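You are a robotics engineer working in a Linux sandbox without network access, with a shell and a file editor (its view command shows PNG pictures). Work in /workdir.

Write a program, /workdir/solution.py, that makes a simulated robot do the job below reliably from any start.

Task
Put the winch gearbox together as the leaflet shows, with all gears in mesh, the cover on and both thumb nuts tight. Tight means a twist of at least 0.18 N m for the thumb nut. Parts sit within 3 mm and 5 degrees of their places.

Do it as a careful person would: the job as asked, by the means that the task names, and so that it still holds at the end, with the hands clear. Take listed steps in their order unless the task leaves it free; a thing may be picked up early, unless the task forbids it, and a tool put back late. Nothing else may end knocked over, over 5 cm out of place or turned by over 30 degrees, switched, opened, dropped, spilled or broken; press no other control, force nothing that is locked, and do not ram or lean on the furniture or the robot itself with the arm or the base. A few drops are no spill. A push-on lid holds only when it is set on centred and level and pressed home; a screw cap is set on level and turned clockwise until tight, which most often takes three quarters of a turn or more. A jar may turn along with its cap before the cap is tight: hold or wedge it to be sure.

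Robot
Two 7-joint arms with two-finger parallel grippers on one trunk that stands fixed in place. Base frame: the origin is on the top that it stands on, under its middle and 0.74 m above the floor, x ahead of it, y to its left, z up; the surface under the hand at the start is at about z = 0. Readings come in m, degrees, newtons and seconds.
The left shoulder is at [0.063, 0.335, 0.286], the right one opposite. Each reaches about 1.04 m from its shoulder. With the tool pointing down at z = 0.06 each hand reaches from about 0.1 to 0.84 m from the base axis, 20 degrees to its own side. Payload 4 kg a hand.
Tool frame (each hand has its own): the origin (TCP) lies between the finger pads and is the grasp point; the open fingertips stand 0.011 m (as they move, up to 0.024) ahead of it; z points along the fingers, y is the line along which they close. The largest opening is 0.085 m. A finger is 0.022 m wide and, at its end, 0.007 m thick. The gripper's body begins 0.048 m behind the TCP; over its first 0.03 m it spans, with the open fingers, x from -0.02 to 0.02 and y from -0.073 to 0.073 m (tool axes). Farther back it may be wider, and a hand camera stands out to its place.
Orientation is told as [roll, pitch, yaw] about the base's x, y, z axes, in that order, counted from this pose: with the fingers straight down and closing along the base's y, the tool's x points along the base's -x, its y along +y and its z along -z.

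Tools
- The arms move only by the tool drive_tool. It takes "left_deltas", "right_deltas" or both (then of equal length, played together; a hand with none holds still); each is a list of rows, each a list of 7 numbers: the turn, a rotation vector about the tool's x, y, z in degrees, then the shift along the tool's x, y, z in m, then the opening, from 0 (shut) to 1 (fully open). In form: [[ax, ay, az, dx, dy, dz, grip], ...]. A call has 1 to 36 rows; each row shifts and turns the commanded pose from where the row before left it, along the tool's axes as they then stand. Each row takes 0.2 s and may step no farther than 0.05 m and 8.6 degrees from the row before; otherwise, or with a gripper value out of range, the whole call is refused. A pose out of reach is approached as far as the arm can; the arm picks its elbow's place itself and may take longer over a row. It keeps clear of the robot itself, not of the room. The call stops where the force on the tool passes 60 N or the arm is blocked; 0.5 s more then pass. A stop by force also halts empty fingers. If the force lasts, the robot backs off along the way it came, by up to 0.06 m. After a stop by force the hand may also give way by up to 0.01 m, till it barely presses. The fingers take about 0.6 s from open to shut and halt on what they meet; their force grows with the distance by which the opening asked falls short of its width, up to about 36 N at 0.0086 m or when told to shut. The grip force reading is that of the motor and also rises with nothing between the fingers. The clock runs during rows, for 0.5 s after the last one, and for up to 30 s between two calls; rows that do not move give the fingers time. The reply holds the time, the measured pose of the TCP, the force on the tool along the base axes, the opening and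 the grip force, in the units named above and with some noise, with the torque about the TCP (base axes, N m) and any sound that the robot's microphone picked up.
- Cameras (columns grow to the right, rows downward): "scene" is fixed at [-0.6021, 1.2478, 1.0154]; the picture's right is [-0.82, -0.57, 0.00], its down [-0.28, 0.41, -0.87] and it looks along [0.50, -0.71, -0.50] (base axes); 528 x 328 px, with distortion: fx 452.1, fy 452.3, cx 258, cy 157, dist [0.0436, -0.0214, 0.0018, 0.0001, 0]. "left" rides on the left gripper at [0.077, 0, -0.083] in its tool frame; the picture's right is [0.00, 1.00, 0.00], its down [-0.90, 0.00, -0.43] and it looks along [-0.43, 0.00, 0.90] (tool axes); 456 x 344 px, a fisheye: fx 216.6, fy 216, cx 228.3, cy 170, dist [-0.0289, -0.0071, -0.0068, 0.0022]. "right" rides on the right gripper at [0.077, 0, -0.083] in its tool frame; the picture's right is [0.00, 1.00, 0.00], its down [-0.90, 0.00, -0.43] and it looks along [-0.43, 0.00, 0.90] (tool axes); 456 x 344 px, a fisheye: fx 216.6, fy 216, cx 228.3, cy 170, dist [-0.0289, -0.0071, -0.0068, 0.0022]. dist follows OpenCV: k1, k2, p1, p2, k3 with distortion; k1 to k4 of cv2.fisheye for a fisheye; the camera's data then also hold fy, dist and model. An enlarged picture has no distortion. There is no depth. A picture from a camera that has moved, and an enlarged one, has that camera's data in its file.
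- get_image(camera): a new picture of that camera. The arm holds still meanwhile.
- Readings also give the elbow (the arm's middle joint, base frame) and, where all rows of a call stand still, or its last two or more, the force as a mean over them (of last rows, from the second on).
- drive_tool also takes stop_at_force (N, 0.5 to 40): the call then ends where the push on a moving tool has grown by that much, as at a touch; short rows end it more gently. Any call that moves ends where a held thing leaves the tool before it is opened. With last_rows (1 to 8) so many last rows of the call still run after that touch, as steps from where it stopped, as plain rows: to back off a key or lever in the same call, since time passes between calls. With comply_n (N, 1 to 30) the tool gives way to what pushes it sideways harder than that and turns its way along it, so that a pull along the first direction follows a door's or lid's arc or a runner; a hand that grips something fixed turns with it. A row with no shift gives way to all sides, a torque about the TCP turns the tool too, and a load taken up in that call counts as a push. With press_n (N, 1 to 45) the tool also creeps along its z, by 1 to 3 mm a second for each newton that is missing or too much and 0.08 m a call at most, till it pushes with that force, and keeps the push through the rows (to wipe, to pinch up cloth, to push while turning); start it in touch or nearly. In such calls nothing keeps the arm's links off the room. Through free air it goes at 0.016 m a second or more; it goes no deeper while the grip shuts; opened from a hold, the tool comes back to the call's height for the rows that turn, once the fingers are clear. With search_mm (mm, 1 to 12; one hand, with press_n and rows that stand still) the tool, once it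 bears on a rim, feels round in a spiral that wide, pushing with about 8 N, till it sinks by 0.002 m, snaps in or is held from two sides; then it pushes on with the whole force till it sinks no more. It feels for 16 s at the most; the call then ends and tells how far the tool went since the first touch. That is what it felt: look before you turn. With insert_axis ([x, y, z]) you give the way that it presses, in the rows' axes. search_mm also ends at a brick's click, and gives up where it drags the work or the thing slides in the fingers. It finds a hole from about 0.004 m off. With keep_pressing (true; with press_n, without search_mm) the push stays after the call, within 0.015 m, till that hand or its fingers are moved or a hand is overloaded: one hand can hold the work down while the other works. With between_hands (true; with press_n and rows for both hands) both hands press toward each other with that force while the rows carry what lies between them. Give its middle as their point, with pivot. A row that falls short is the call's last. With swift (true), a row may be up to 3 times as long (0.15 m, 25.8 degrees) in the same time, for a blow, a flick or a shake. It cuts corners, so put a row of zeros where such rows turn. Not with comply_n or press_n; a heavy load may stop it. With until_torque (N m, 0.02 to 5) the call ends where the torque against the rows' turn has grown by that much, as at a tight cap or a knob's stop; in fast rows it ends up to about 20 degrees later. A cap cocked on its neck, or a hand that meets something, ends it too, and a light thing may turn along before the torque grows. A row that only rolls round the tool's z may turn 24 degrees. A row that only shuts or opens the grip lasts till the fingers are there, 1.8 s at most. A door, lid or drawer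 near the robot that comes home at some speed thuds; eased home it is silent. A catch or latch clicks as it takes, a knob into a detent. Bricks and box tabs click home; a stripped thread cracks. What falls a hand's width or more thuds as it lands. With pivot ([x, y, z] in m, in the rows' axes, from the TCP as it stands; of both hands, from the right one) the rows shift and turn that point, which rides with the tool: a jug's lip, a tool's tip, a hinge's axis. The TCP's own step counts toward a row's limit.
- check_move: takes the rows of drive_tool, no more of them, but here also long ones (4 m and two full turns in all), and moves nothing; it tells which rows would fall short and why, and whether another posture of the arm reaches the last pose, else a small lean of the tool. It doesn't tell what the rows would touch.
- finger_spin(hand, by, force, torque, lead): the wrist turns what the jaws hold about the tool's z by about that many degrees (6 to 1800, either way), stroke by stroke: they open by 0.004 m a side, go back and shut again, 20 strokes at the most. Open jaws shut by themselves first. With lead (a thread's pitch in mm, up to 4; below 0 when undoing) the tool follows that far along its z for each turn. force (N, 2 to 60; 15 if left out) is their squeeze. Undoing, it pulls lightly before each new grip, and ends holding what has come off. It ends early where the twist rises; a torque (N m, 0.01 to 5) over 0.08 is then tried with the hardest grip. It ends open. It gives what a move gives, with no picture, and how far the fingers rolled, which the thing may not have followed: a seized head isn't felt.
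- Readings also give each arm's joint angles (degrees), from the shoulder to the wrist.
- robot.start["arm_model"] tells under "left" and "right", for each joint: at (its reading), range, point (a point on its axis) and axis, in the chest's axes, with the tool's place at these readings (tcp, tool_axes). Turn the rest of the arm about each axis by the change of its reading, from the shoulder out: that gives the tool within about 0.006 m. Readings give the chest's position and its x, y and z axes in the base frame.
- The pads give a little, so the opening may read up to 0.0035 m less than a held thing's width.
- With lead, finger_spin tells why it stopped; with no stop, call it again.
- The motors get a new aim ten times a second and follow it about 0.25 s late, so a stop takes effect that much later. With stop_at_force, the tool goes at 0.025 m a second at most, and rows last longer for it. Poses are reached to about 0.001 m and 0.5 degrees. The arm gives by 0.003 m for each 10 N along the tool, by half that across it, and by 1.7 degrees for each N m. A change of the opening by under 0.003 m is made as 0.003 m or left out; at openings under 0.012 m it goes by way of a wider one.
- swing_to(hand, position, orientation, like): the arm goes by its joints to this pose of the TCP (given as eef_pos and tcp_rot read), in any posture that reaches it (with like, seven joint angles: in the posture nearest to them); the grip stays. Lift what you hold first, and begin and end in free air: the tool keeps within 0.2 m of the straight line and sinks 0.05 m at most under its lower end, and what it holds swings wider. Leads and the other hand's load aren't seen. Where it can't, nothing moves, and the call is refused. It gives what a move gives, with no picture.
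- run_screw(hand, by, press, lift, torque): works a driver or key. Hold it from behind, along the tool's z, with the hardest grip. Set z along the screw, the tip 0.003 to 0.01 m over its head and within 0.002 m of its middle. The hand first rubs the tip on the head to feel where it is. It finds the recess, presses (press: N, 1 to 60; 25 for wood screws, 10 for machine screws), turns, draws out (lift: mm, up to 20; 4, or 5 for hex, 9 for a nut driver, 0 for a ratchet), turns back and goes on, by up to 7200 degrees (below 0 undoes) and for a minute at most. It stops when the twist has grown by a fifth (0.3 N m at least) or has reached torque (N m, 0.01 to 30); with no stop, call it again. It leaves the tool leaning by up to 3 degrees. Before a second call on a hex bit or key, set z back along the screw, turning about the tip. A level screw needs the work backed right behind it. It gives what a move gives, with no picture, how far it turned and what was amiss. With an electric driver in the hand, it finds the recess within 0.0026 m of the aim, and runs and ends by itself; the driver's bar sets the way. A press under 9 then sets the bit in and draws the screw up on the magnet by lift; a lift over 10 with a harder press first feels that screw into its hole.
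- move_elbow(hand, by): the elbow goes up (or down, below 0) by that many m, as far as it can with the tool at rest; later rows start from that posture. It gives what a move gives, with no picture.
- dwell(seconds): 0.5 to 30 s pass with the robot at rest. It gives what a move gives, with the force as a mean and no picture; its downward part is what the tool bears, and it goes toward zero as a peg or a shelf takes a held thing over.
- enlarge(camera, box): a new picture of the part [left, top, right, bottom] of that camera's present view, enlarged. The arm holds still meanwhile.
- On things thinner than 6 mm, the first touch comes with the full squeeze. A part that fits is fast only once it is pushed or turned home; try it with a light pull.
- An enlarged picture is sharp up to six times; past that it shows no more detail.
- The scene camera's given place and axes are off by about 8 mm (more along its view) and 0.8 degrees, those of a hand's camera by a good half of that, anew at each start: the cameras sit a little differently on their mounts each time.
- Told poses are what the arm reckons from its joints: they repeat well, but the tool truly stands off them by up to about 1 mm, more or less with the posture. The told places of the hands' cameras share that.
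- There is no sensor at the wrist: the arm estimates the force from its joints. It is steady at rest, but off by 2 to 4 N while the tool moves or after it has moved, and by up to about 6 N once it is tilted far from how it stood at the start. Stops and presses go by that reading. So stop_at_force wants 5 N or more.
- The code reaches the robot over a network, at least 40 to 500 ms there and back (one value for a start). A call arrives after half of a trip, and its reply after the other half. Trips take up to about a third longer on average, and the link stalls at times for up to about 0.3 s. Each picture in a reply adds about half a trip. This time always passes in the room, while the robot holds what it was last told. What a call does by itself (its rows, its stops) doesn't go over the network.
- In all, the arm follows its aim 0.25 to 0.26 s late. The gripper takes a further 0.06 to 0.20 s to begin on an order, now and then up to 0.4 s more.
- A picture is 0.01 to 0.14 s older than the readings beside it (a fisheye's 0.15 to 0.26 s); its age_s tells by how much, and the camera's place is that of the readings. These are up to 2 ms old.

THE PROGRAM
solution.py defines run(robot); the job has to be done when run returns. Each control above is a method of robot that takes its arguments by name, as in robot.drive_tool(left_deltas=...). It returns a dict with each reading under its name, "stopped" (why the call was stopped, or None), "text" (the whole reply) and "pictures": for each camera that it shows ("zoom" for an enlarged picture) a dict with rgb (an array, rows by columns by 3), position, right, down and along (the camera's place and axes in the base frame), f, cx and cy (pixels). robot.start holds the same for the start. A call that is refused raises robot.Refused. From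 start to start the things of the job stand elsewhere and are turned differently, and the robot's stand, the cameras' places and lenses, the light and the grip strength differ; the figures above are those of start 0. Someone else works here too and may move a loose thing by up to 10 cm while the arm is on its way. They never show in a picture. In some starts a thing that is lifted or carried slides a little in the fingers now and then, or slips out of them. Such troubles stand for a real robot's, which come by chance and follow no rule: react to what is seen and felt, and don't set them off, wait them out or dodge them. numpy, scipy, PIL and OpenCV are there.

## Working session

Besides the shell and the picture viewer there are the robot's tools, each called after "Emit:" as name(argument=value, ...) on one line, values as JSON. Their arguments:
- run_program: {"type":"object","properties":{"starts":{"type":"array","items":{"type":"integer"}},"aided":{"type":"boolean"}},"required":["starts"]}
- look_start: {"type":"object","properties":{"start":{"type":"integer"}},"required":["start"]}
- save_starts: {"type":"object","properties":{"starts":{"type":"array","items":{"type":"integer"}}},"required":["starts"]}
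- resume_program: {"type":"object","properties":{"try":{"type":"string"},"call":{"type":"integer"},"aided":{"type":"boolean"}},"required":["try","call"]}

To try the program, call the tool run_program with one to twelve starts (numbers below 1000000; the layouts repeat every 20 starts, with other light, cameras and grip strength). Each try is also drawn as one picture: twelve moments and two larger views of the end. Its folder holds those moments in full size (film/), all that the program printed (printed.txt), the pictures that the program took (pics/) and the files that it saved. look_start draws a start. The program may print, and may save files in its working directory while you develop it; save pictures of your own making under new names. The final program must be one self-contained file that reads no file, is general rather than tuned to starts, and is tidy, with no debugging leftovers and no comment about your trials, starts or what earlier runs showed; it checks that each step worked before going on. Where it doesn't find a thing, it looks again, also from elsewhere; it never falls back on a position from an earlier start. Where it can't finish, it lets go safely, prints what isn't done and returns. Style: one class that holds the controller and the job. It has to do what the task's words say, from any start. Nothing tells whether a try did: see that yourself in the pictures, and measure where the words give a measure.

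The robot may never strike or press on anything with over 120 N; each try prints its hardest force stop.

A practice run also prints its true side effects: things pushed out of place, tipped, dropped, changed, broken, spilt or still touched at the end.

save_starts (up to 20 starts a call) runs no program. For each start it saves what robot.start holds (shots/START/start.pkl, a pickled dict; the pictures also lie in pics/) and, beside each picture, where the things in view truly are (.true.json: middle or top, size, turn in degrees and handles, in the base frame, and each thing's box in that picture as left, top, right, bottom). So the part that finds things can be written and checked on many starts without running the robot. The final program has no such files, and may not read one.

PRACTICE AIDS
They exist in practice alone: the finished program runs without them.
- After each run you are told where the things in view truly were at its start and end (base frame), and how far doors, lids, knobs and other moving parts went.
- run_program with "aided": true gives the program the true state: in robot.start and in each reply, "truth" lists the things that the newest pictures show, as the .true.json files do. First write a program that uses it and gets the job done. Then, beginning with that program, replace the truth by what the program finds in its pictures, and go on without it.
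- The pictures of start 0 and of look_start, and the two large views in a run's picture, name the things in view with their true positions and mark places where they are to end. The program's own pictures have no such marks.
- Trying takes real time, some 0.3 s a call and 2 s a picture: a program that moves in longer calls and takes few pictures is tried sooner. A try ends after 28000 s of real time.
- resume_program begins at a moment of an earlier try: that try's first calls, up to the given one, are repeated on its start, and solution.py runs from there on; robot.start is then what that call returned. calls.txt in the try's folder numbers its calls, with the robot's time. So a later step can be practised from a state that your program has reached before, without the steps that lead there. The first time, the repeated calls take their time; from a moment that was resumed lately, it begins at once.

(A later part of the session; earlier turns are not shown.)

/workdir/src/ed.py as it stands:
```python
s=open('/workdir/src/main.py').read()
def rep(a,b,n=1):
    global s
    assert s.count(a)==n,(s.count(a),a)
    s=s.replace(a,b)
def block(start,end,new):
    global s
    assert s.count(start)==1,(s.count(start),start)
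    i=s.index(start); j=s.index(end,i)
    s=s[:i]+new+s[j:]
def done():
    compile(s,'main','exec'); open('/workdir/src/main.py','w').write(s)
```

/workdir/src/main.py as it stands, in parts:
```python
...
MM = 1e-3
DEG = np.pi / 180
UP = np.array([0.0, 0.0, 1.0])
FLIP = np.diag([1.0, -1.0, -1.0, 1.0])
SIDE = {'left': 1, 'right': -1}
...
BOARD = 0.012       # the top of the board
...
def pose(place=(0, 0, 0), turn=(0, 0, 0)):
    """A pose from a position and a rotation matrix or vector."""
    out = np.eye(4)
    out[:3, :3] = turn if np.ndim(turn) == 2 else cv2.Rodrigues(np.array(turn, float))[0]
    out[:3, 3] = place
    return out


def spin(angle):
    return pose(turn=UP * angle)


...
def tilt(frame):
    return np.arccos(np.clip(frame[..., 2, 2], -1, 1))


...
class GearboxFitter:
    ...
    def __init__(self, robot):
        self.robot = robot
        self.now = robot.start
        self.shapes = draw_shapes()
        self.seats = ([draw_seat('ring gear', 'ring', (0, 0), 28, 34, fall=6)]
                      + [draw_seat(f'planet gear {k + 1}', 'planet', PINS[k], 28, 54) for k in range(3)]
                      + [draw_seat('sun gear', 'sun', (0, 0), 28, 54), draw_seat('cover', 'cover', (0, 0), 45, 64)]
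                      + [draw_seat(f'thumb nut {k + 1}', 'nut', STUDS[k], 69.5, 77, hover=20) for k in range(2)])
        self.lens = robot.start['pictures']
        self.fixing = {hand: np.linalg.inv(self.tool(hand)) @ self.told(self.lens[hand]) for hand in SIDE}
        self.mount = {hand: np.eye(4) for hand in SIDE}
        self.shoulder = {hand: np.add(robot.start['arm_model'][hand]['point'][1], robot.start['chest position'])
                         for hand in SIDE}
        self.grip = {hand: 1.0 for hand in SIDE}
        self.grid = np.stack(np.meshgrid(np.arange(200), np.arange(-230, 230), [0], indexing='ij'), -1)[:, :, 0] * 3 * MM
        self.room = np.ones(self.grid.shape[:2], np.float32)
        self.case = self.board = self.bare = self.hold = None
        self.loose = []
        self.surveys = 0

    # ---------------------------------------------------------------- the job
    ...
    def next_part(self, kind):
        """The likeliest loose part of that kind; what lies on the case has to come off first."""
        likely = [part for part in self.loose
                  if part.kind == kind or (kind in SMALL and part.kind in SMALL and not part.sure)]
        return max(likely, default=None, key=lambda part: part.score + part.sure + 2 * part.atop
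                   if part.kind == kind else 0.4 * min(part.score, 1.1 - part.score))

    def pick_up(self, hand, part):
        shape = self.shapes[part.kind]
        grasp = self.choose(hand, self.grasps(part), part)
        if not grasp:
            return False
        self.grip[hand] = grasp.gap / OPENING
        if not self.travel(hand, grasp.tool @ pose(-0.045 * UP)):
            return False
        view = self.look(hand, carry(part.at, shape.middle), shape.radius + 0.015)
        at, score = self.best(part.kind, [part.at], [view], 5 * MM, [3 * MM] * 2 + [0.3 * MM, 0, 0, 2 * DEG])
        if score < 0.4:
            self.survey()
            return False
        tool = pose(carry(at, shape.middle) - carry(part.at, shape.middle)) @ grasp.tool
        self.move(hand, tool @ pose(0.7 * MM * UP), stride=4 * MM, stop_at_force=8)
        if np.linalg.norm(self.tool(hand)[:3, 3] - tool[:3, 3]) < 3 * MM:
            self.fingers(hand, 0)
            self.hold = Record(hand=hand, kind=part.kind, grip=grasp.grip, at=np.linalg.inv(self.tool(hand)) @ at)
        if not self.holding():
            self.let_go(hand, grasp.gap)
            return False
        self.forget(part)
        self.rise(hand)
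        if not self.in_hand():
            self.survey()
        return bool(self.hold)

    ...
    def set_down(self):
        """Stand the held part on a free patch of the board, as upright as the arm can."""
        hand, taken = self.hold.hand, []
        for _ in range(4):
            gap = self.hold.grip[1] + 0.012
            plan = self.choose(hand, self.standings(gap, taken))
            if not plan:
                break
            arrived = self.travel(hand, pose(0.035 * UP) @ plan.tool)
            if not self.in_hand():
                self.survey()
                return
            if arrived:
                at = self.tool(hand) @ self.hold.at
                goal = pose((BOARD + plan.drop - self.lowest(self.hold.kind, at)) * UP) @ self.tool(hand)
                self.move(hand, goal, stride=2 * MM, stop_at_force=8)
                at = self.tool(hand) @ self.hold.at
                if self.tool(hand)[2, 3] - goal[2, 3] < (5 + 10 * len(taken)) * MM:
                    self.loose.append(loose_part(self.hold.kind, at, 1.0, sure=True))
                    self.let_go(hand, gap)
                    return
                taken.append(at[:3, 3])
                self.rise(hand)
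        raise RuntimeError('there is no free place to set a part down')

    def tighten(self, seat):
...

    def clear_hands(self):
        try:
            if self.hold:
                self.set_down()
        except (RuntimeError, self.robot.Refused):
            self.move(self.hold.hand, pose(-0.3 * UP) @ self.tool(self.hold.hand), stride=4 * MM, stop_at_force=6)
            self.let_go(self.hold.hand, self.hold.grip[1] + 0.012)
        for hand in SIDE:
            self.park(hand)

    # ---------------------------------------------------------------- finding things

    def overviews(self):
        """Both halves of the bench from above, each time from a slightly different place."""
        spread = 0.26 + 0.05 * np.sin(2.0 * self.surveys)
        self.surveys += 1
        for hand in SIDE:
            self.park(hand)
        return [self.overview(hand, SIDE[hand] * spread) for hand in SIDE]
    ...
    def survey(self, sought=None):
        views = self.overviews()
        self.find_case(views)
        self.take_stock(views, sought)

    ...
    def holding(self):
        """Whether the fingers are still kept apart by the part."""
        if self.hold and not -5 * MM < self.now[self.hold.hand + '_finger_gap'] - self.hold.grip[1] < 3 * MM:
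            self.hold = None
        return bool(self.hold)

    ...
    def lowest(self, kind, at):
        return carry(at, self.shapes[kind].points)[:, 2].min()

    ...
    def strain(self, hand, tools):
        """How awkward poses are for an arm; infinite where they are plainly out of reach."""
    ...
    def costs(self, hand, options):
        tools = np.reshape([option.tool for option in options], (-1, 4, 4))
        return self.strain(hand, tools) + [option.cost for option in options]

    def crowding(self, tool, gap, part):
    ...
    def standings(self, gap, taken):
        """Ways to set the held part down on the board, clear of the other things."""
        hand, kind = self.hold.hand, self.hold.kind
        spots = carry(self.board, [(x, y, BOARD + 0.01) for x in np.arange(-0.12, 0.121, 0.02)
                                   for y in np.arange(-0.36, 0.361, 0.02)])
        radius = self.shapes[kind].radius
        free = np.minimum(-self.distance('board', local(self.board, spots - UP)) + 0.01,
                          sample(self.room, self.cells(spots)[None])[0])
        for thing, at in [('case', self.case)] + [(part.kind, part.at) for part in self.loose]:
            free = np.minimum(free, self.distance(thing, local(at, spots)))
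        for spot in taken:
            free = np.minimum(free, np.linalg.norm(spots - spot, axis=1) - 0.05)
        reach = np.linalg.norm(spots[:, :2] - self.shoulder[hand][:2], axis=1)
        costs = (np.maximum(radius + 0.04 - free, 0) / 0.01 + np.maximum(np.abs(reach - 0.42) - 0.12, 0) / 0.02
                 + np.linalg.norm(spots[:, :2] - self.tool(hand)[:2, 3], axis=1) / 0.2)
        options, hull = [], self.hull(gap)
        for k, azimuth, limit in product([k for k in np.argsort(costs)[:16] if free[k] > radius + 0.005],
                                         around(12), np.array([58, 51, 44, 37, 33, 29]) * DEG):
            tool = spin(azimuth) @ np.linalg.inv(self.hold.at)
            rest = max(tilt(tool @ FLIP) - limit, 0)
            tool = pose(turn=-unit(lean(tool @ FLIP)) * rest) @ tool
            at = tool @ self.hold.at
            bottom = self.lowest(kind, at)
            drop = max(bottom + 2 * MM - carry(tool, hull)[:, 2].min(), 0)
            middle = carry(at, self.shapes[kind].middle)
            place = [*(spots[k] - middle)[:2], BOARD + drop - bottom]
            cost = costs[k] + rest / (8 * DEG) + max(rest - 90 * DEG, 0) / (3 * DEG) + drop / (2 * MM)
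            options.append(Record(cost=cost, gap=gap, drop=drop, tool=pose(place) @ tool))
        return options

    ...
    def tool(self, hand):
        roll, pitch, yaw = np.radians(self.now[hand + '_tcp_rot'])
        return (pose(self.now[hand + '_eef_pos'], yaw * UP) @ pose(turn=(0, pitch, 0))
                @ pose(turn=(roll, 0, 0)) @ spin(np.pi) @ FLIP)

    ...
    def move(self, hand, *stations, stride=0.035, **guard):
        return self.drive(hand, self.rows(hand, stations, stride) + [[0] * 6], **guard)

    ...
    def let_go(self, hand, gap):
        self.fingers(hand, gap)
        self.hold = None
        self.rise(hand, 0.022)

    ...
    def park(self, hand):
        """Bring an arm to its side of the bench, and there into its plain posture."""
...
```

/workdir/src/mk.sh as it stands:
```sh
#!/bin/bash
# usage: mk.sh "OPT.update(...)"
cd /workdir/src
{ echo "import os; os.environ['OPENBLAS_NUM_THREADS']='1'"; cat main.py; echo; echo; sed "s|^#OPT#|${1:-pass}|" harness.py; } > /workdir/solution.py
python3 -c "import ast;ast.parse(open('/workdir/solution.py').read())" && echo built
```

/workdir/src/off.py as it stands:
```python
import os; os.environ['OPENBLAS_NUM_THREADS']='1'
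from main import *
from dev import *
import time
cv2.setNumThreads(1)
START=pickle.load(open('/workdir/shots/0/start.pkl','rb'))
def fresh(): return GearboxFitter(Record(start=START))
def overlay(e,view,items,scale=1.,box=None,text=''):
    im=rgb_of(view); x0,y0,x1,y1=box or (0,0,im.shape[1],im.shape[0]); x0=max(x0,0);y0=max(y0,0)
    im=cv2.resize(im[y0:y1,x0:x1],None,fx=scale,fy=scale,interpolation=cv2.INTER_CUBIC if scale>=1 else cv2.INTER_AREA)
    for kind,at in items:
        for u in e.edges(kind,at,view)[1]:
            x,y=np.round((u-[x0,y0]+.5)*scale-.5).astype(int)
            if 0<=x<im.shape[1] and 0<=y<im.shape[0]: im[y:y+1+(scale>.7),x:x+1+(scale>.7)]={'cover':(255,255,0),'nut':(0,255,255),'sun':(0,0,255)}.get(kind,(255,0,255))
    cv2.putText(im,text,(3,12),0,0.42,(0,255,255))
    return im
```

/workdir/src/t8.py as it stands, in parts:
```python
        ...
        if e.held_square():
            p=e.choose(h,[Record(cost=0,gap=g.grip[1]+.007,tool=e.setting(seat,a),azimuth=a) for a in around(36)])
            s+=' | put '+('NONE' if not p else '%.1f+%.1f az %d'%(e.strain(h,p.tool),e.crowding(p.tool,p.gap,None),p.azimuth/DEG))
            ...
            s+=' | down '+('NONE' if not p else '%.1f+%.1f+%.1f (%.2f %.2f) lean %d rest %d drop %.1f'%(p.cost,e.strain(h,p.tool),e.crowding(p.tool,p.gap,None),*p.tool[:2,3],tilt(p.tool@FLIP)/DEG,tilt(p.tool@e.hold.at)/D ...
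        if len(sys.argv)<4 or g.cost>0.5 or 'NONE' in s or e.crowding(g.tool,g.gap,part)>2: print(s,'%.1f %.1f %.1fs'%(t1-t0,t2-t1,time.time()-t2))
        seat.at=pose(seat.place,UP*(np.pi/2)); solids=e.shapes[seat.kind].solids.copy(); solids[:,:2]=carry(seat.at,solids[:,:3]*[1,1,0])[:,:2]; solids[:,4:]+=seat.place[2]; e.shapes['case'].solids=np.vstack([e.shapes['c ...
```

```bash
cd /workdir/src; python3 - <<'EOF'
from ed import *
rep("""            rest = max(tilt(tool @ FLIP) - limit, 0)
""","""            rest = max(tilt(tool @ FLIP) - limit, 0)
            rest = max(rest, 90 * DEG) if rest > 60 * DEG else rest
""")
rep('''        """Ways to set the held part down on the board, clear of the other things."""''','''        """Ways to set the held part down clear of things: so that it drops upright, or else flat on its side."""''')
done()
EOF
cat t10.py; (python3 t8.py 0 1 2 3 4 5 6 7 8 9 > /tmp/t8a.txt 2>&1 &); python3 t8.py 10 11 12 13 14 15 16 17 18 19 > /tmp/t8b.txt 2>&1; sleep 15; cat /tmp/t8a.txt /tmp/t8b.txt | cut -c1-200
```

```text
from t8 import *
import itertools
for n,kind,tl,spot in [(18,'nut',180,(0.0933,-0.1625,0))]+[(n,k,tl,None) for n in (1,5) for k,tl in (('nut',180),('nut',90),('nut',52),('planet',180),('planet',126),('planet',90),('sun',180),('sun',120),('sun',90))]:
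    e=GearboxFitter(Fake()); T=LAY[n]; c=[t for t in T if t['name']=='winch gear case'][0]['centre']
    e.case=pose((*c[:2],BOARD)); e.board=pose((c[0]-.03,c[1],0))
    spot=spot or (c[0]-0.03,c[1]+(0.2 if n==1 else -0.2),BOARD)
    at=pose(turn=polar(tl*DEG,n*1.0)); at=pose(np.array(spot)-UP*e.lowest(kind,at))@at
    part=loose_part(kind,at,1,True); e.loose=[part]; seat=[s for s in e.seats if s.kind==kind][0]
    ef={h:e.effort(h,part,seat) for h in SIDE}; h=min(ef,key=ef.get); put(e,h,pointing_down((.3,SIDE[h]*.2,.23),0)); t0=time.time()
    g=e.choose(h,e.grasps(part),part); e.forget(part)
    if not g: print(n,kind,tl,'NO GRASP',ef); continue
    e.hold=Record(hand=h,kind=part.kind,grip=g.grip,at=np.linalg.inv(g.tool)@part.at); put(e,h,pose(.13*UP)@g.tool)
    s='%d %-6s t%d %s eff %.1f/%.1f cost %.1f+%.1f+%.1f lean %d tau %s wind %d w%d hold %s'%(n,kind,tl,h[0],ef['left'],ef['right'],g.cost,e.strain(h,g.tool),e.crowding(g.tool,g.gap,part),tilt(g.tool@FLIP)/DEG,np.round(lean(FLIP@e.hold.at)[:2]/DEG),e.wind(h,g.tool)/DEG,g.grip[1]/MM,np.round(carry(e.hold.at,UP*(g.grip[2]+g.grip[3])/2)/MM))
    p=e.choose(h,e.standings(g.grip[1]+.012,[]))
    s+=' | down '+('NONE' if not p else '%.1f+%.1f+%.1f (%.2f %.2f) lean %d wind %d rest %d drop %.1f'%(p.cost,e.strain(h,p.tool),e.crowding(p.tool,p.gap,None),*p.tool[:2,3],tilt(p.tool@FLIP)/DEG,e.wind(h,p.tool)/DEG,tilt(p.tool@e.hold.at)/DEG,p.drop/MM))
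    print(s,'%.1fs'%(time.time()-t0))
0 ring   (0.39 0.14) t0 l eff -0.0/0.8 cost 0.1+0.0+1.2 lean 0 tau 0 wind -2 w11 | put NONE 0.2 1.4 0.1s
0 planet (0.22 0.21) t0 l eff 1.2/1.7 cost 1.5+0.3+0.0 lean 10 tau 9 wind 0 w22 | put 0.9+0.5 az 40 0.1 0.1 0.1s
0 nut    (0.15 -0.28) t0 r eff 6.0/5.2 cost 4.5+1.3+0.0 lean 29 tau 29 wind -11 w27 | down 1.3+0.7+1.7 (0.36 -0.25) lean 29 rest 0 drop 0.4 0.1 0.1 1.8s
0 nut    (0.17 0.00) t54 r eff 7.7/7.2 cost 7.2+1.0+0.0 lean 6 tau 59 wind 111 w27 | down 2.0+2.2+0.2 (0.23 0.16) lean 51 rest 8 drop 0.0 0.1 0.3 0.4s
1 ring   (0.36 0.10) t0 l eff 0.2/0.4 cost 0.1+0.0+1.2 lean 0 tau 0 wind 1 w11 | put NONE 0.1 0.6 0.1s
1 planet (0.25 0.25) t0 l eff 1.1/2.1 cost 1.5+0.3+0.0 lean 10 tau 9 wind 2 w22 | put 0.3+0.5 az 290 0.3 0.2 0.1s
1 planet (0.20 0.18) t0 l eff 1.3/1.4 cost 1.5+0.1+0.0 lean 10 tau 9 wind 3 w22 | put 0.9+0.7 az 20 0.3 0.2 0.1s
1 nut    (0.16 -0.15) t0 r eff 1.3/1.3 cost 5.1+0.7+1.3 lean 19 tau 19 wind -44 w27 | down 1.2+0.3+0.3 (0.35 -0.26) lean 19 rest 0 drop 0.0 0.1 1.1 1.0s
1 nut    (0.18 -0.22) t0 l eff 3.2/4.2 cost 1.0+0.9+0.4 lean 10 tau 9 wind -37 w27 | put 0.3+0.0 az 299 0.1 0.1 0.0s
2 ring   (0.36 0.15) t0 l eff -0.1/0.7 cost 0.1+0.0+1.2 lean 0 tau 0 wind -3 w11 | put NONE 0.1 0.3 0.1s
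2 planet (0.24 0.30) t0 r eff 4.2/3.2 cost 1.5+1.3+0.0 lean 10 tau 9 wind 57 w22 | put 0.3+0.7 az 90 0.2 0.2 0.1s
2 planet (0.17 0.14) t27 r eff 4.8/3.8 cost 1.5+2.4+0.0 lean 37 tau 10 wind 56 w22 | put 0.1+0.5 az 40 0.2 0.1 0.1s
2 sun    (0.17 -0.06) t27 r eff 5.2/4.9 cost 5.4+0.6+0.1 lean 2 tau 29 wind -70 w33 | down 1.1+1.2+1.7 (0.23 0.11) lean 29 rest 0 drop 0.0 0.2 0.3 1.7s
2 nut    (0.18 -0.39) t0 r eff 7.3/4.7 cost 4.8+0.7+0.8 lean 30 tau 30 wind -1 w27 | down 1.0+0.7+0.9 (0.38 -0.37) lean 29 rest 0 drop 0.0 0.1 0.3 2.0s
3 ring   (0.36 0.15) t0 l eff -0.1/0.7 cost 0.1+0.0+1.2 lean 0 tau 0 wind -3 w11 | put NONE 0.2 0.5 0.1s
3 sun    (0.17 0.02) t29 r eff 5.7/5.4 cost 4.6+0.7+1.0 lean 14 tau 29 wind -53 w33 | down 1.9+1.2+1.7 (0.24 0.11) lean 29 rest 0 drop 2.5 0.2 0.4 1.6s
3 nut    (0.19 -0.35) t0 r eff 6.7/4.8 cost 4.8+0.7+0.8 lean 29 tau 29 wind 0 w27 | down 1.0+0.7+0.9 (0.38 -0.35) lean 29 rest 0 drop 0.0 0.1 0.3 2.0s
3 nut    (0.14 -0.26) t0 r eff 6.3/5.0 cost 4.5+0.9+0.0 lean 30 tau 29 wind -3 w27 | down 1.4+0.7+1.7 (0.36 -0.25) lean 29 rest 0 drop 0.4 0.1 0.1 1.5s
4 ring   (0.36 0.05) t0 r eff 0.5/0.2 cost 0.1+0.0+1.2 lean 0 tau 0 wind -1 w11 | put NONE 0.1 0.3 0.0s
4 planet (0.17 0.15) t25 r eff 5.3/3.0 cost 1.5+1.7+0.0 lean 16 tau 10 wind 72 w22 | put 0.2+1.6 az 0 0.2 0.1 0.1s
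4 sun    (0.20 -0.27) t0 l eff 3.8/4.5 cost 1.0+1.6+0.0 lean 10 tau 9 wind -48 w18 | put 0.2+1.9 az 270 0.2 0.1 0.1s
4 nut    (0.22 -0.21) t0 r eff 1.9/1.3 cost 1.0+0.6+0.4 lean 10 tau 9 wind 10 w27 | put 0.1+0.0 az 40 0.1 0.1 0.0s
4 nut    (0.13 -0.42) t0 r eff 9.4/4.6 cost 4.5+0.9+0.0 lean 30 tau 29 wind 1 w27 | down 1.3+0.7+1.7 (0.34 -0.47) lean 29 rest 0 drop 0.4 0.1 0.1 1.7s
5 ring   (0.37 0.16) t0 l eff -0.1/0.8 cost 0.1+0.0+1.2 lean 0 tau 0 wind 0 w11 | put NONE 0.2 0.3 0.0s
5 sun    (0.13 -0.18) t0 l eff 2.1/4.4 cost 1.0+0.5+0.0 lean 10 tau 10 wind -22 w18 | put 0.1+1.9 az 320 0.1 0.1 0.1s
5 nut    (0.13 -0.24) t0 r eff 5.7/5.0 cost 4.5+0.8+0.0 lean 29 tau 29 wind 1 w27 | down 1.4+0.7+1.7 (0.36 -0.23) lean 29 rest 0 drop 0.4 0.1 0.0 1.4s
5 nut    (0.18 -0.33) t0 r eff 6.8/4.7 cost 4.8+0.8+0.8 lean 29 tau 29 wind -1 w27 | down 1.0+0.7+0.9 (0.36 -0.25) lean 29 rest 0 drop 0.0 0.1 0.2 1.2s
6 ring   (0.36 0.20) t0 l eff -0.2/1.1 cost 0.1+0.0+1.2 lean 0 tau 0 wind -1 w11 | put NONE 0.1 0.3 0.0s
6 sun    (0.19 0.23) t0 r eff 4.3/2.6 cost 1.0+1.0+0.0 lean 10 tau 9 wind 35 w18 | put 0.2+1.8 az 70 0.1 0.1 0.0s
6 nut    (0.13 -0.17) t0 l eff 1.8/4.6 cost 1.0+0.3+0.0 lean 10 tau 9 wind -27 w27 | put 0.1+0.0 az 320 0.1 0.0 0.0s
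7 ring   (0.36 0.10) t0 l eff 0.2/0.4 cost 0.1+0.0+1.2 lean 0 tau 0 wind 1 w11 | put NONE 0.1 0.4 0.0s
7 planet (0.21 0.21) t0 r eff 1.8/1.8 cost 1.5+0.2+0.0 lean 10 tau 9 wind 24 w22 | put 0.1+1.6 az 29 0.2 0.1 0.1s
7 nut    (0.15 -0.35) t0 r eff 7.2/5.5 cost 4.5+1.5+0.2 lean 29 tau 29 wind 4 w27 | down 1.3+0.7+1.7 (0.36 -0.42) lean 29 rest 0 drop 0.4 0.1 0.0 1.4s
7 nut    (0.20 -0.19) t0 r eff 2.3/1.2 cost 1.0+0.5+0.4 lean 10 tau 9 wind 3 w27 | put 0.1+0.0 az 29 0.1 0.1 0.0s
8 ring   (0.36 0.15) t0 l eff -0.1/0.7 cost 0.1+0.0+1.2 lean 0 tau 0 wind -3 w11 | put NONE 0.1 0.3 0.0s
8 planet (0.27 0.29) t0 l eff 1.0/2.4 cost 1.5+0.3+0.0 lean 10 tau 9 wind 1 w22 | put 0.9+0.7 az 200 0.1 0.1 0.1s
8 nut    (0.15 -0.26) t0 r eff 5.9/5.0 cost 4.5+1.2+0.0 lean 29 tau 29 wind -14 w27 | down 1.3+0.7+1.7 (0.36 -0.25) lean 29 rest 0 drop 0.4 0.1 0.1 1.3s
8 nut    (0.19 -0.35) t0 r eff 7.1/4.6 cost 4.8+0.7+0.8 lean 30 tau 29 wind 0 w27 | down 1.0+0.7+0.9 (0.38 -0.35) lean 29 rest 0 drop 0.0 0.1 0.2 1.2s
9 ring   (0.34 0.04) t0 r eff 0.6/0.2 cost 0.1+0.0+1.2 lean 0 tau 0 wind -1 w11 | put NONE 0.1 0.3 0.0s
9 planet (0.16 0.11) t20 r eff 5.3/2.6 cost 1.5+1.3+0.0 lean 10 tau 9 wind -72 w22 | put 0.1+0.5 az 40 0.1 0.1 0.0s
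9 cover  (0.24 -0.43) t0 r eff 8.0/1.2 cost 1.2+0.9+0.0 lean 10 tau 9 wind -39 w44 | put 0.1+0.0 az 0 0.1 0.0 0.0s
9 nut    (0.13 -0.23) t0 r eff 5.6/4.9 cost 4.5+0.7+0.0 lean 29 tau 29 wind 3 w27 | down 1.6+0.7+1.7 (0.38 -0.31) lean 29 rest 0 drop 0.4 0.1 0.0 1.9s
9 nut    (0.15 -0.28) t0 r eff 6.9/5.0 cost 4.5+1.3+0.0 lean 30 tau 29 wind -12 w27 | down 1.4+0.7+1.7 (0.38 -0.31) lean 29 rest 0 drop 0.4 0.1 0.1 2.1s
10 ring   (0.36 0.05) t0 r eff 0.5/0.2 cost 0.1+0.0+1.2 lean 0 tau 0 wind -1 w11 | put NONE 0.2 1.4 0.1s
10 sun    (0.15 -0.27) t0 r eff 6.4/4.9 cost 4.9+1.3+0.0 lean 30 tau 30 wind -12 w33 | down 1.9+0.9+1.7 (0.28 0.01) lean 29 rest 0 drop 0.6 0.2 0.3 2.1s
10 nut    (0.17 0.02) t54 r eff 7.4/7.2 cost 5.5+1.8+0.7 lean 16 tau 50 wind 111 w27 | down 3.0+0.7+0.5 (0.23 0.06) lean 29 rest 20 drop 0.0 0.1 0.2 0.7s
10 nut    (0.22 -0.43) t0 r eff 8.3/3.7 cost 4.5+0.3+0.5 lean 20 tau 19 wind 0 w27 | down 0.6+0.3+0.7 (0.33 -0.47) lean 20 rest 0 drop 0.0 0.1 0.3 2.3s
11 ring   (0.31 0.20) t0 l eff -0.1/1.0 cost 0.1+0.0+1.2 lean 0 tau 0 wind 4 w11 | put NONE 0.1 0.3 0.0s
11 planet (0.28 0.34) t0 l eff 0.6/3.0 cost 1.5+0.1+0.0 lean 10 tau 9 wind -1 w22 | put 0.9+0.6 az 189 0.1 0.1 0.0s
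11 planet (0.19 0.37) t0 l eff 4.8/7.0 cost 5.9+0.7+0.0 lean 30 tau 30 wind -2 w22 | down 1.0+0.7+0.0 (0.35 0.22) lean 29 rest 0 drop 0.0 0.1 0.4 0.3s
11 planet (0.12 0.20) t29 r eff 6.4/3.2 cost 1.5+1.6+0.0 lean 26 tau 9 wind 14 w22 | put 0.1+1.6 az 50 0.1 0.1 0.0s
11 sun    (0.13 0.07) t0 l eff 1.4/1.6 cost 1.0+0.3+0.0 lean 10 tau 9 wind 47 w18 | put 0.2+1.9 az 330 0.1 0.1 0.1s
11 cover  (0.26 -0.23) t0 r eff 2.3/0.9 cost 1.1+0.1+0.0 lean 10 tau 10 wind -15 w44 | put 0.3+0.0 az 0 0.1 0.0 0.0s
11 nut    (0.10 -0.16) t0 l eff 2.3/4.5 cost 1.0+0.9+0.1 lean 10 tau 9 wind -69 w27 | put 0.1+0.0 az 299 0.0 0.0 0.0s
12 ring   (0.36 0.05) t0 r eff 0.5/0.2 cost 0.1+0.0+1.2 lean 0 tau 0 wind -1 w11 | put NONE 0.1 0.3 0.0s
12 planet (0.18 -0.19) t0 l eff 2.4/4.2 cost 1.5+0.2+0.0 lean 10 tau 9 wind -38 w22 | put 0.3+0.7 az 270 0.1 0.1 0.0s
12 sun    (0.20 0.21) t0 r eff 4.8/1.8 cost 1.0+0.3+0.0 lean 10 tau 9 wind 35 w18 | put 0.3+1.8 az 70 0.1 0.1 0.0s
12 nut    (0.18 -0.33) t0 r eff 6.5/4.7 cost 4.8+0.7+0.8 lean 30 tau 29 wind 2 w27 | down 1.0+0.7+0.9 (0.38 -0.33) lean 29 rest 0 drop 0.0 0.1 0.2 1.4s
12 nut    (0.20 -0.49) t0 r eff 9.2/0.4 cost 1.0+0.4+0.4 lean 10 tau 9 wind 2 w27 | put 0.1+0.0 az 20 0.1 0.1 0.0s
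13 ring   (0.37 0.04) t0 r eff 0.6/0.2 cost 0.1+0.0+1.2 lean 0 tau 0 wind 0 w11 | put NONE 0.2 0.4 0.1s
13 planet (0.16 0.13) t18 r eff 5.3/2.7 cost 1.5+1.4+0.0 lean 9 tau 9 wind -86 w22 | put 0.1+0.5 az 50 0.2 0.1 0.1s
13 sun    (0.16 -0.21) t0 l eff 3.1/4.6 cost 1.0+1.0+0.4 lean 10 tau 9 wind -25 w18 | put 0.2+1.9 az 270 0.2 0.1 0.1s
13 nut    (0.18 -0.15) t0 r eff 1.1/0.9 cost 1.0+0.1+0.4 lean 10 tau 9 wind -1 w27 | put 0.1+0.0 az 40 0.1 0.1 0.0s
13 nut    (0.16 -0.41) t0 r eff 8.7/4.5 cost 4.8+1.0+0.5 lean 29 tau 29 wind 14 w27 | down 1.0+0.7+0.9 (0.34 -0.47) lean 29 rest 0 drop 0.0 0.1 0.2 1.3s
14 ring   (0.36 0.06) t0 r eff 0.5/0.2 cost 0.1+0.0+1.2 lean 0 tau 0 wind -1 w11 | put NONE 0.1 0.3 0.0s
14 sun    (0.18 -0.26) t0 l eff 4.6/4.7 cost 1.5+2.0+0.0 lean 10 tau 10 wind -72 w18 | put 0.3+1.5 az 320 0.1 0.1 0.0s
14 nut    (0.24 -0.34) t0 r eff 4.6/3.9 cost 4.5+0.3+0.5 lean 19 tau 19 wind 2 w27 | down 0.7+0.3+0.7 (0.38 -0.33) lean 20 rest 0 drop 0.0 0.1 0.1 1.3s
15 ring   (0.36 0.05) t0 r eff 0.5/0.2 cost 0.1+0.0+1.2 lean 0 tau 0 wind -1 w11 | put NONE 0.1 0.5 0.0s
15 planet (0.14 -0.22) t0 r eff 5.8/4.9 cost 4.9+0.8+0.0 lean 29 tau 29 wind -15 w40 | down 1.7+0.8+1.7 (0.24 0.01) lean 29 rest 0 drop 0.5 0.1 0.2 1.2s
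15 sun    (0.17 0.13) t25 r eff 5.3/3.6 cost 1.0+2.2+0.0 lean 35 tau 9 wind 54 w18 | put 0.1+1.9 az 20 0.1 0.1 0.1s
16 ring   (0.29 0.06) t0 r eff 0.5/0.2 cost 0.1+0.0+1.2 lean 0 tau 0 wind 2 w11 | put NONE 0.1 0.3 0.0s
16 sun    (0.09 -0.22) t0 r eff 6.0/5.0 cost 4.9+1.3+0.4 lean 30 tau 29 wind -14 w33 | down 1.7+0.8+1.7 (0.19 0.01) lean 29 rest 0 drop 0.6 0.1 0.2 1.5s
16 cover  (0.29 -0.42) t0 r eff 9.1/0.4 cost 1.1+0.1+0.0 lean 10 tau 9 wind 26 w44 | put 0.2+0.0 az 0 0.1 0.1 0.0s
16 nut    (0.16 -0.26) t0 r eff 5.9/4.9 cost 4.8+1.4+0.8 lean 29 tau 29 wind 19 w27 | down 1.5+0.7+0.9 (0.35 -0.45) lean 29 rest 0 drop 0.0 0.1 0.4 1.6s
16 nut    (0.16 -0.34) t0 r eff 7.6/5.2 cost 4.8+1.4+0.8 lean 29 tau 29 wind 0 w27 | down 1.2+0.7+0.9 (0.35 -0.45) lean 29 rest 0 drop 0.0 0.1 0.2 1.4s
17 ring   (0.36 0.15) t0 l eff -0.1/0.7 cost 0.1+0.0+1.2 lean 0 tau 0 wind -3 w11 | put NONE 0.1 0.4 0.0s
17 planet (0.27 0.27) t0 l eff 0.8/2.0 cost 1.5+0.1+0.0 lean 10 tau 9 wind 0 w22 | put 0.1+0.5 az 290 0.1 0.1 0.0s
17 planet (0.17 0.04) t25 l eff 5.1/5.1 cost 5.4+0.5+0.2 lean 4 tau 30 wind 69 w40 | down 0.9+0.7+1.6 (0.27 0.11) lean 29 rest 0 drop 0.0 0.1 0.5 1.9s
17 sun    (0.20 0.28) t0 r eff 4.7/3.6 cost 1.0+1.9+0.0 lean 10 tau 9 wind 64 w18 | put 0.2+1.8 az 70 0.2 0.1 0.1s
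17 nut    (0.17 -0.23) t25 r eff 6.5/6.2 cost 7.4+1.0+0.5 lean 24 tau 49 wind -24 w27 | down 1.7+1.6+0.1 (0.36 -0.25) lean 44 rest 5 drop 0.0 0.1 0.6 0.3s
18 ring   (0.31 0.00) t0 r eff 0.8/0.1 cost 0.1+0.0+1.2 lean 0 tau 0 wind -2 w11 | put NONE 0.1 0.3 0.0s
18 planet (0.22 0.18) t26 r eff 5.0/3.8 cost 1.5+2.4+0.0 lean 20 tau 9 wind 59 w22 | put 0.8+0.5 az 100 0.1 0.1 0.0s
18 planet (0.11 0.06) t17 r eff 5.9/5.9 cost 4.5+0.6+0.0 lean 13 tau 29 wind -71 w40 | down 2.5+0.7+1.7 (0.19 0.01) lean 29 rest 0 drop 3.8 0.1 0.1 1.0s
18 sun    (0.14 -0.27) t0 r eff 6.6/5.2 cost 5.9+1.4+0.0 lean 29 tau 29 wind 0 w18 | down 1.2+0.7+0.0 (0.18 -0.04) lean 29 rest 0 drop 0.0 0.2 0.4 0.3s
18 cover  (0.28 -0.43) t0 r eff 10.3/0.3 cost 1.1+0.1+0.0 lean 10 tau 10 wind 14 w44 | put 0.1+0.0 az 10 0.1 0.0 0.0s
18 nut    (0.09 -0.16) t179 r eff 16.8/15.3 cost 15.8+2.3+0.0 lean 40 tau 140 wind 42 w27 | down 14.6+3.0+1.7 (0.22 0.01) lean 50 rest 89 drop 4.5 0.1 0.6 0.4s
18 nut    (0.09 -0.43) t0 r eff 10.7/4.9 cost 4.5+1.2+0.1 lean 30 tau 30 wind -4 w27 | down 1.5+0.7+1.7 (0.31 -0.53) lean 29 rest 0 drop 0.4 0.1 0.0 1.3s
19 ring   (0.36 0.05) t0 r eff 0.5/0.2 cost 0.1+0.0+1.2 lean 0 tau 0 wind -1 w11 | put NONE 0.1 0.3 0.0s
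19 cover  (0.29 -0.40) t0 r eff 7.0/0.6 cost 1.2+0.3+0.0 lean 10 tau 9 wind -47 w44 | put 0.1+0.0 az 0 0.1 0.0 0.0s
19 nut    (0.15 -0.30) t0 r eff 6.3/5.4 cost 4.5+1.4+0.1 lean 29 tau 29 wind -7 w27 | down 1.4+0.7+1.7 (0.38 -0.31) lean 29 rest 0 drop 0.4 0.1 0.0 1.6s
19 nut    (0.19 -0.24) t0 l eff 3.7/4.3 cost 1.0+1.2+0.4 lean 10 tau 9 wind -35 w27 | put 0.5+0.0 az 299 0.1 0.1 0.0s
```

```bash
cd /workdir/src; python3 - <<'EOF'
from ed import *
rep("""        self.loose = []
        self.surveys = 0
""","""        self.loose, self.failed = [], []
        self.surveys = 0
""")
rep("""        if not self.holding():
            self.let_go(hand, grasp.gap)
""","""        if not self.holding():
            self.failed += [tool, tool @ spin(np.pi)]
            self.let_go(hand, grasp.gap)
""")
rep("""        tools = np.reshape([option.tool for option in options], (-1, 4, 4))
        return self.strain(hand, tools) + [option.cost for option in options]
""","""        \"\"\"What options cost an arm; those that are much like a grasp that has failed cost more.\"\"\"
        tools = np.reshape([option.tool for option in options], (-1, 4, 4))
        alike = sum(np.abs((tools - tool) * [1, 1, 1, 15]).max((1, 2)) < 0.35 for tool in self.failed)
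        return self.strain(hand, tools) + 5 * alike + [option.cost for option in options]
""")
rep("part.score + part.sure + 2 * part.atop","part.score + part.sure + 0.2 * part.atop")
rep('''"""The likeliest loose part of that kind; what lies on the case has to come off first."""''','''"""The likeliest loose part of that kind; one that lies on the work goes before its like."""''')
rep('''        """Stand the held part on a free patch of the board, as upright as the arm can."""
        hand, taken = self.hold.hand, []
        for _ in range(4):
            gap = self.hold.grip[1] + 0.012
''','''        """Stand the held part on a free patch of the board or, if the arm gets to none, right below."""
        hand, gap, taken = self.hold.hand, self.hold.grip[1] + 0.012, []
        for _ in range(4):
''')
rep("""                at = self.tool(hand) @ self.hold.at
                goal = pose((BOARD + plan.drop - self.lowest(self.hold.kind, at)) * UP) @ self.tool(hand)
                self.move(hand, goal, stride=2 * MM, stop_at_force=8)
                at = self.tool(hand) @ self.hold.at
                if self.tool(hand)[2, 3] - goal[2, 3] < (5 + 10 * len(taken)) * MM:
""","""                at = self.lower(BOARD + plan.drop)
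                if self.lowest(self.hold.kind, at) < BOARD + plan.drop + (5 + 10 * len(taken)) * MM:
""")
rep("""        raise RuntimeError('there is no free place to set a part down')
""","""        self.lower(0)
        self.let_go(hand, gap)
        self.survey()

    def lower(self, z):
        \"\"\"Bring the held part's underside down to that height, or until it touches; its pose then.\"\"\"
        hand = self.hold.hand
        way = z - self.lowest(self.hold.kind, self.tool(hand) @ self.hold.at)
        self.move(hand, pose(way * UP) @ self.tool(hand), stride=2 * MM, stop_at_force=8)
        return self.tool(hand) @ self.hold.at
""")
block("    def clear_hands(self):","    # ---------------------------------------------------------------- finding things","""    def clear_hands(self):
        if self.hold:
            self.set_down()
        for hand in SIDE:
            self.park(hand)

""")
done()
EOF
sed -i 's/tool=e.setting(seat,a),azimuth/tool=e.setting(seat,a,2.5*seat.fall),azimuth/; s/if len(sys.argv)<4 or g.cost>0.5/if len(sys.argv)<4 or seat.kind=="ring" or g.cost>0.5/' t8.py; python3 t8.py 0 11 16 | grep ring; python3 t10.py | cut -c1-220
```

```text
0 ring   (0.39 0.14) t0 l eff -0.0/0.8 cost 0.1+0.0+1.2 lean 0 tau 0 wind -2 w11 | put 0.0+0.0 az 310 0.1 0.6 0.0s
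11 ring   (0.31 0.20) t0 l eff -0.1/1.0 cost 0.1+0.0+1.2 lean 0 tau 0 wind 4 w11 | put 0.0+0.0 az 290 0.1 0.3 0.0s
16 ring   (0.29 0.06) t0 r eff 0.5/0.2 cost 0.1+0.0+1.2 lean 0 tau 0 wind 2 w11 | put 0.0+0.0 az 70 0.1 0.3 0.0s
18 nut    t180 r eff 16.8/15.3 cost 16.3+2.3+0.0 lean 40 tau [  0. 140.] wind 41 w27 hold [ 8. -0. 21.] | down 14.0+2.7+1.7 (0.19 0.00) lean 50 wind 91 rest 89 drop 3.5 1.1s
1 nut    t180 l eff 15.6/16.3 cost 16.3+1.4+1.5 lean 40 tau [ -0. 140.] wind 30 w27 hold [ 8. -0. 21.] | down 13.0+2.9+1.7 (0.32 0.12) lean 50 wind -103 rest 89 drop 3.5 2.0s
1 nut    t90 l eff 6.9/7.5 cost 6.1+0.8+0.2 lean 30 tau [ 0. 60.] wind 9 w27 hold [-0.  0. 21.] | down 3.4+1.3+0.7 (0.33 0.09) lean 33 wind -74 rest 26 drop 0.0 1.0s
1 nut    t52 l eff 2.8/3.1 cost 1.0+1.8+2.1 lean 42 tau [-0. 10.] wind 9 w27 hold [ 0. -0. 20.] | down 0.0+0.1+0.6 (0.33 0.08) lean 10 wind 15 rest 0 drop 0.0 1.2s
1 planet t180 l eff 15.8/16.2 cost 14.9+1.4+0.0 lean 40 tau [ -0. 140.] wind 36 w40 hold [ 0.  0. 18.] | down 11.3+3.1+0.0 (0.34 0.12) lean 50 wind -110 rest 89 drop 0.0 0.7s
1 planet t126 l eff 10.0/10.1 cost 8.5+1.3+0.0 lean 36 tau [-0. 90.] wind 7 w40 hold [ 0. -0. 18.] | down 5.0+2.8+0.1 (0.35 0.10) lean 51 wind -90 rest 38 drop 0.0 0.4s
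1 planet t90 l eff 7.1/7.4 cost 6.0+0.8+0.0 lean 30 tau [ 0. 60.] wind 9 w40 hold [-0.  0. 18.] | down 3.4+1.4+0.3 (0.33 0.09) lean 33 wind -74 rest 26 drop 0.0 0.4s
1 sun    t180 l eff 15.8/16.2 cost 14.9+1.4+0.0 lean 40 tau [ -0. 140.] wind 36 w33 hold [ 0.  0. 18.] | down 11.3+3.1+0.4 (0.34 0.12) lean 50 wind -110 rest 89 drop 0.0 0.7s
1 sun    t120 l eff 9.4/9.6 cost 8.5+0.8+0.1 lean 30 tau [ 0. 90.] wind 8 w33 hold [ 0.  0. 18.] | down 5.9+2.2+0.3 (0.35 0.10) lean 44 wind -85 rest 45 drop 0.0 0.5s
1 sun    t90 l eff 7.0/7.4 cost 6.1+0.8+0.1 lean 30 tau [ 0. 60.] wind 9 w33 hold [-0.  0. 19.] | down 4.0+1.0+0.1 (0.34 0.08) lean 29 wind 63 rest 30 drop 0.0 0.5s
5 nut    t180 r eff 17.1/15.2 cost 16.3+1.3+1.5 lean 40 tau [  0. 140.] wind 2 w27 hold [ 8.  0. 21.] | down 13.4+2.9+1.7 (0.39 -0.25) lean 50 wind 99 rest 89 drop 3.5 2.4s
5 nut    t90 l eff 9.4/9.6 cost 8.5+1.4+0.0 lean 3 tau [ 0. 90.] wind -95 w27 hold [ 0. -0. 20.] | down 8.6+1.0+0.4 (0.21 -0.16) lean 33 wind -38 rest 56 drop 0.0 0.5s
5 nut    t52 r eff 7.0/6.8 cost 7.0+0.1+0.0 lean 8 tau [  0. -60.] wind -3 w27 hold [-0.  0. 20.] | down 3.6+0.9+1.2 (0.36 -0.25) lean 33 wind 2 rest 26 drop 0.0 1.0s
5 planet t180 r eff 17.2/15.1 cost 14.9+1.3+0.0 lean 40 tau [  0. 140.] wind 2 w40 hold [ 0. -0. 17.] | down 11.6+2.9+0.0 (0.39 -0.25) lean 50 wind 99 rest 89 drop 0.0 0.7s
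5 planet t126 r eff 12.5/12.1 cost 14.4+0.0+0.0 lean 4 tau [  -0. -130.] wind -7 w40 hold [ 0. -0. 18.] | down 11.5+1.3+0.0 (0.37 -0.25) lean 40 wind -15 rest 89 drop 0.0 0.7s
5 planet t90 r eff 9.4/9.4 cost 9.5+0.3+0.0 lean 13 tau [  0. -90.] wind -18 w40 hold [-0. -0. 18.] | down 6.0+1.6+0.0 (0.37 -0.26) lean 44 wind -26 rest 45 drop 0.0 0.4s
5 sun    t180 r eff 17.2/15.1 cost 14.9+1.3+0.0 lean 40 tau [  0. 140.] wind 2 w33 hold [ 0. -0. 17.] | down 11.6+2.9+0.4 (0.39 -0.25) lean 50 wind 99 rest 89 drop 0.0 0.8s
5 sun    t120 l eff 12.0/12.0 cost 10.8+1.8+0.3 lean 15 tau [  0. 110.] wind -97 w33 hold [ 0.  0. 19.] | down 8.3+2.9+0.2 (0.21 -0.15) lean 58 wind -33 rest 51 drop 0.0 0.6s
5 sun    t90 l eff 9.4/9.5 cost 8.5+1.4+0.0 lean 3 tau [ 0. 90.] wind -96 w33 hold [-0. -0. 18.] | down 7.6+1.7+0.3 (0.21 -0.15) lean 44 wind -44 rest 45 drop 0.0 0.5s
```

```bash
cd /workdir/src; cp main.py main_v4.py; python3 -m pyflakes main.py 2>&1 | head; ./mk.sh "OPT.update(skip_tighten=False, limit=12000)"; (timeout 280 python3 w6.py 0 024_start90 024_start96 > /tmp/w6a.txt 2>&1 &); timeout 280 python3 w6.py 0 021_start69 021_start78 021_start65 | cut -c1-250; sleep 10; cut -c1-250 /tmp/w6a.txt; df -h /workdir | tail -1; du -sh ../runs
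```

```text
python3.13: No module named pyflakes
built
021_start69 24 ring gear 8s nut 0.78, nut 0.72, sun 0.64, planet 0.58, planet 0.51 t20/20, planet 0.43 t27/28, Jn0.27, Jn0.26, Js0.20, Js0.20, Jn0.18  
021_start69 144 planet gear 3 5s nut 0.79, nut 0.74, sun 0.64, planet 0.45 t26/28, Jn0.27, Js0.26, Jn0.20, Jn0.19, Js0.16  
021_start69 197 sun gear 5s nut 0.78, nut 0.76, sun 0.65, Jn0.28, Jn0.24, Jn0.23, Jn0.21, Jn0.20, Jn0.18  
021_start69 229 sun gear 6s nut 0.78, nut 0.78, sun 0.67, Jn0.29, Jn0.25, Jn0.18  
021_start69 260 sun gear 6s nut 0.77, nut 0.75, sun 0.67, Jn0.27, Jn0.27, Jn0.24, Js0.18, Js0.16  
021_start69 291 sun gear 5s nut 0.77, nut 0.74, sun 0.66, Jn0.27, Jn0.26, Jn0.25, Jn0.21, Jn0.17  
021_start78 25 ring gear 7s nut 0.87 t3/180, nut 0.86, sun 0.59, planet 0.50 t23/26, planet 0.48 t25/27, planet 0.47 t19/17, Jn0.27, Jn0.25, Jp0.18, Jp0.17, Jn0.15  
021_start78 94 planet gear 1 8s nut 0.83, nut 0.77 t6/180, sun 0.61, planet 0.49, planet 0.48 t27/27, planet 0.47 t19/17, Jn0.26, Jn0.25, Jn0.19  
021_start78 125 planet gear 1 10s nut 0.82, nut 0.76 t7/180, sun 0.61, planet 0.50, planet 0.50 t19/17, planet 0.48 t26/27, Jn0.25, Jn0.20, Js0.17, Js0.16  
021_start78 455 thumb nut 2 2s nut 0.89, Jn0.27, Jn0.24, Jn0.18  
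021_start65 25 ring gear 7s nut 0.82, nut 0.81, planet 0.56, planet 0.56, sun 0.56, planet 0.55, Jn0.51, Jn0.30, Jn0.25, Jn0.18, Jn0.16  
021_start65 95 planet gear 1 7s nut 0.85, nut 0.81, planet 0.58, planet 0.58, planet 0.53, sun 0.53, Jn0.53, Jn0.28, Jn0.25, Jn0.25, Jn0.19, Jn0.19  
021_start65 150 planet gear 2 13s nut 0.84, nut 0.80, sun 0.61, planet 0.56, Jn0.41, planet 0.32 t72/116, Jn0.32, Jn0.26, Jn0.24, Js0.21, ^Jp0.18, Jn0.17, Js0.15  
021_start65 205 planet gear 2 10s nut 0.81, nut 0.80, sun 0.65, planet 0.51, Jn0.48, planet 0.39 t115/116, Jp0.33, Jn0.29, Jn0.28, Jn0.23, Jp0.21, Js0.19, Jn0.16  
021_start65 262 planet gear 3 8s nut 0.83, nut 0.77, Jn0.53, sun 0.51, planet 0.41 t116/116, Jn0.30, Jn0.25, Jn0.24, Js0.18, Jp0.17  
021_start65 300 planet gear 3 8s nut 0.81, nut 0.78, sun 0.59, Jn0.41, planet 0.39 t116/116, Jn0.26, Jn0.23, Jn0.22, Jn0.22, Jp0.21, Jn0.17, Jn0.16  
024_start90 25 ring gear 7s nut 0.90, planet 0.53, planet 0.51, planet 0.50, sun 0.47, nut 0.41 t31/54, Jn0.24, Jn0.23, Jn0.19, Jn0.17  
024_start90 147 planet gear 3 6s nut 0.84, sun 0.53, planet 0.47, nut 0.43 t27/54, Js0.28, Jn0.27, Jn0.26, Jn0.23, Jn0.23, Jn0.17, Jn0.17, Js0.16, Js0.16  
024_start90 180 planet gear 3 6s nut 0.90, sun 0.51, planet 0.51, nut 0.46 t30/54, Jn0.39, Jn0.29, Jn0.25, Jn0.23, Jn0.21, Jn0.20  
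024_start90 221 planet gear 3 7s nut 0.89, sun 0.52, planet 0.51, nut 0.43 t29/54, Jn0.34, Jn0.24, Jn0.20, Jn0.20, Jn0.19, Jn0.18, Js0.15  
024_start90 260 planet gear 3 7s nut 0.80, ^Jn0.56, sun 0.54, planet 0.45, nut 0.42 t34/54, Jn0.30, Jn0.26, Jn0.22, Js0.22, Jn0.19, Jn0.17, Js0.16, Js0.16  
024_start96 24 ring gear 7s nut 0.85, nut 0.82, planet 0.55, sun 0.53, planet 0.52, planet 0.52, Jn0.28, Jn0.19, Jn0.18, Jn0.17, Js0.17, Js0.17, Jn0.16  
024_start96 148 planet gear 3 7s nut 0.81, nut 0.73, planet 0.50, sun 0.48, Jn0.30, Js0.20, Js0.19, Jn0.18, Js0.17, Jn0.17, Js0.15  
024_start96 179 planet gear 3 6s nut 0.84, nut 0.84, planet 0.52, sun 0.44, Jn0.28, Jn0.27, Jn0.20, Js0.19, Jn0.19, Jn0.17, Js0.15  
024_start96 220 planet gear 3 5s nut 0.83, nut 0.80, planet 0.53, sun 0.48, Jn0.27, Jn0.18, Jn0.18, Jn0.17  
/dev/vda        252G  7.1G   75G   9% /
4.8G	../runs
```

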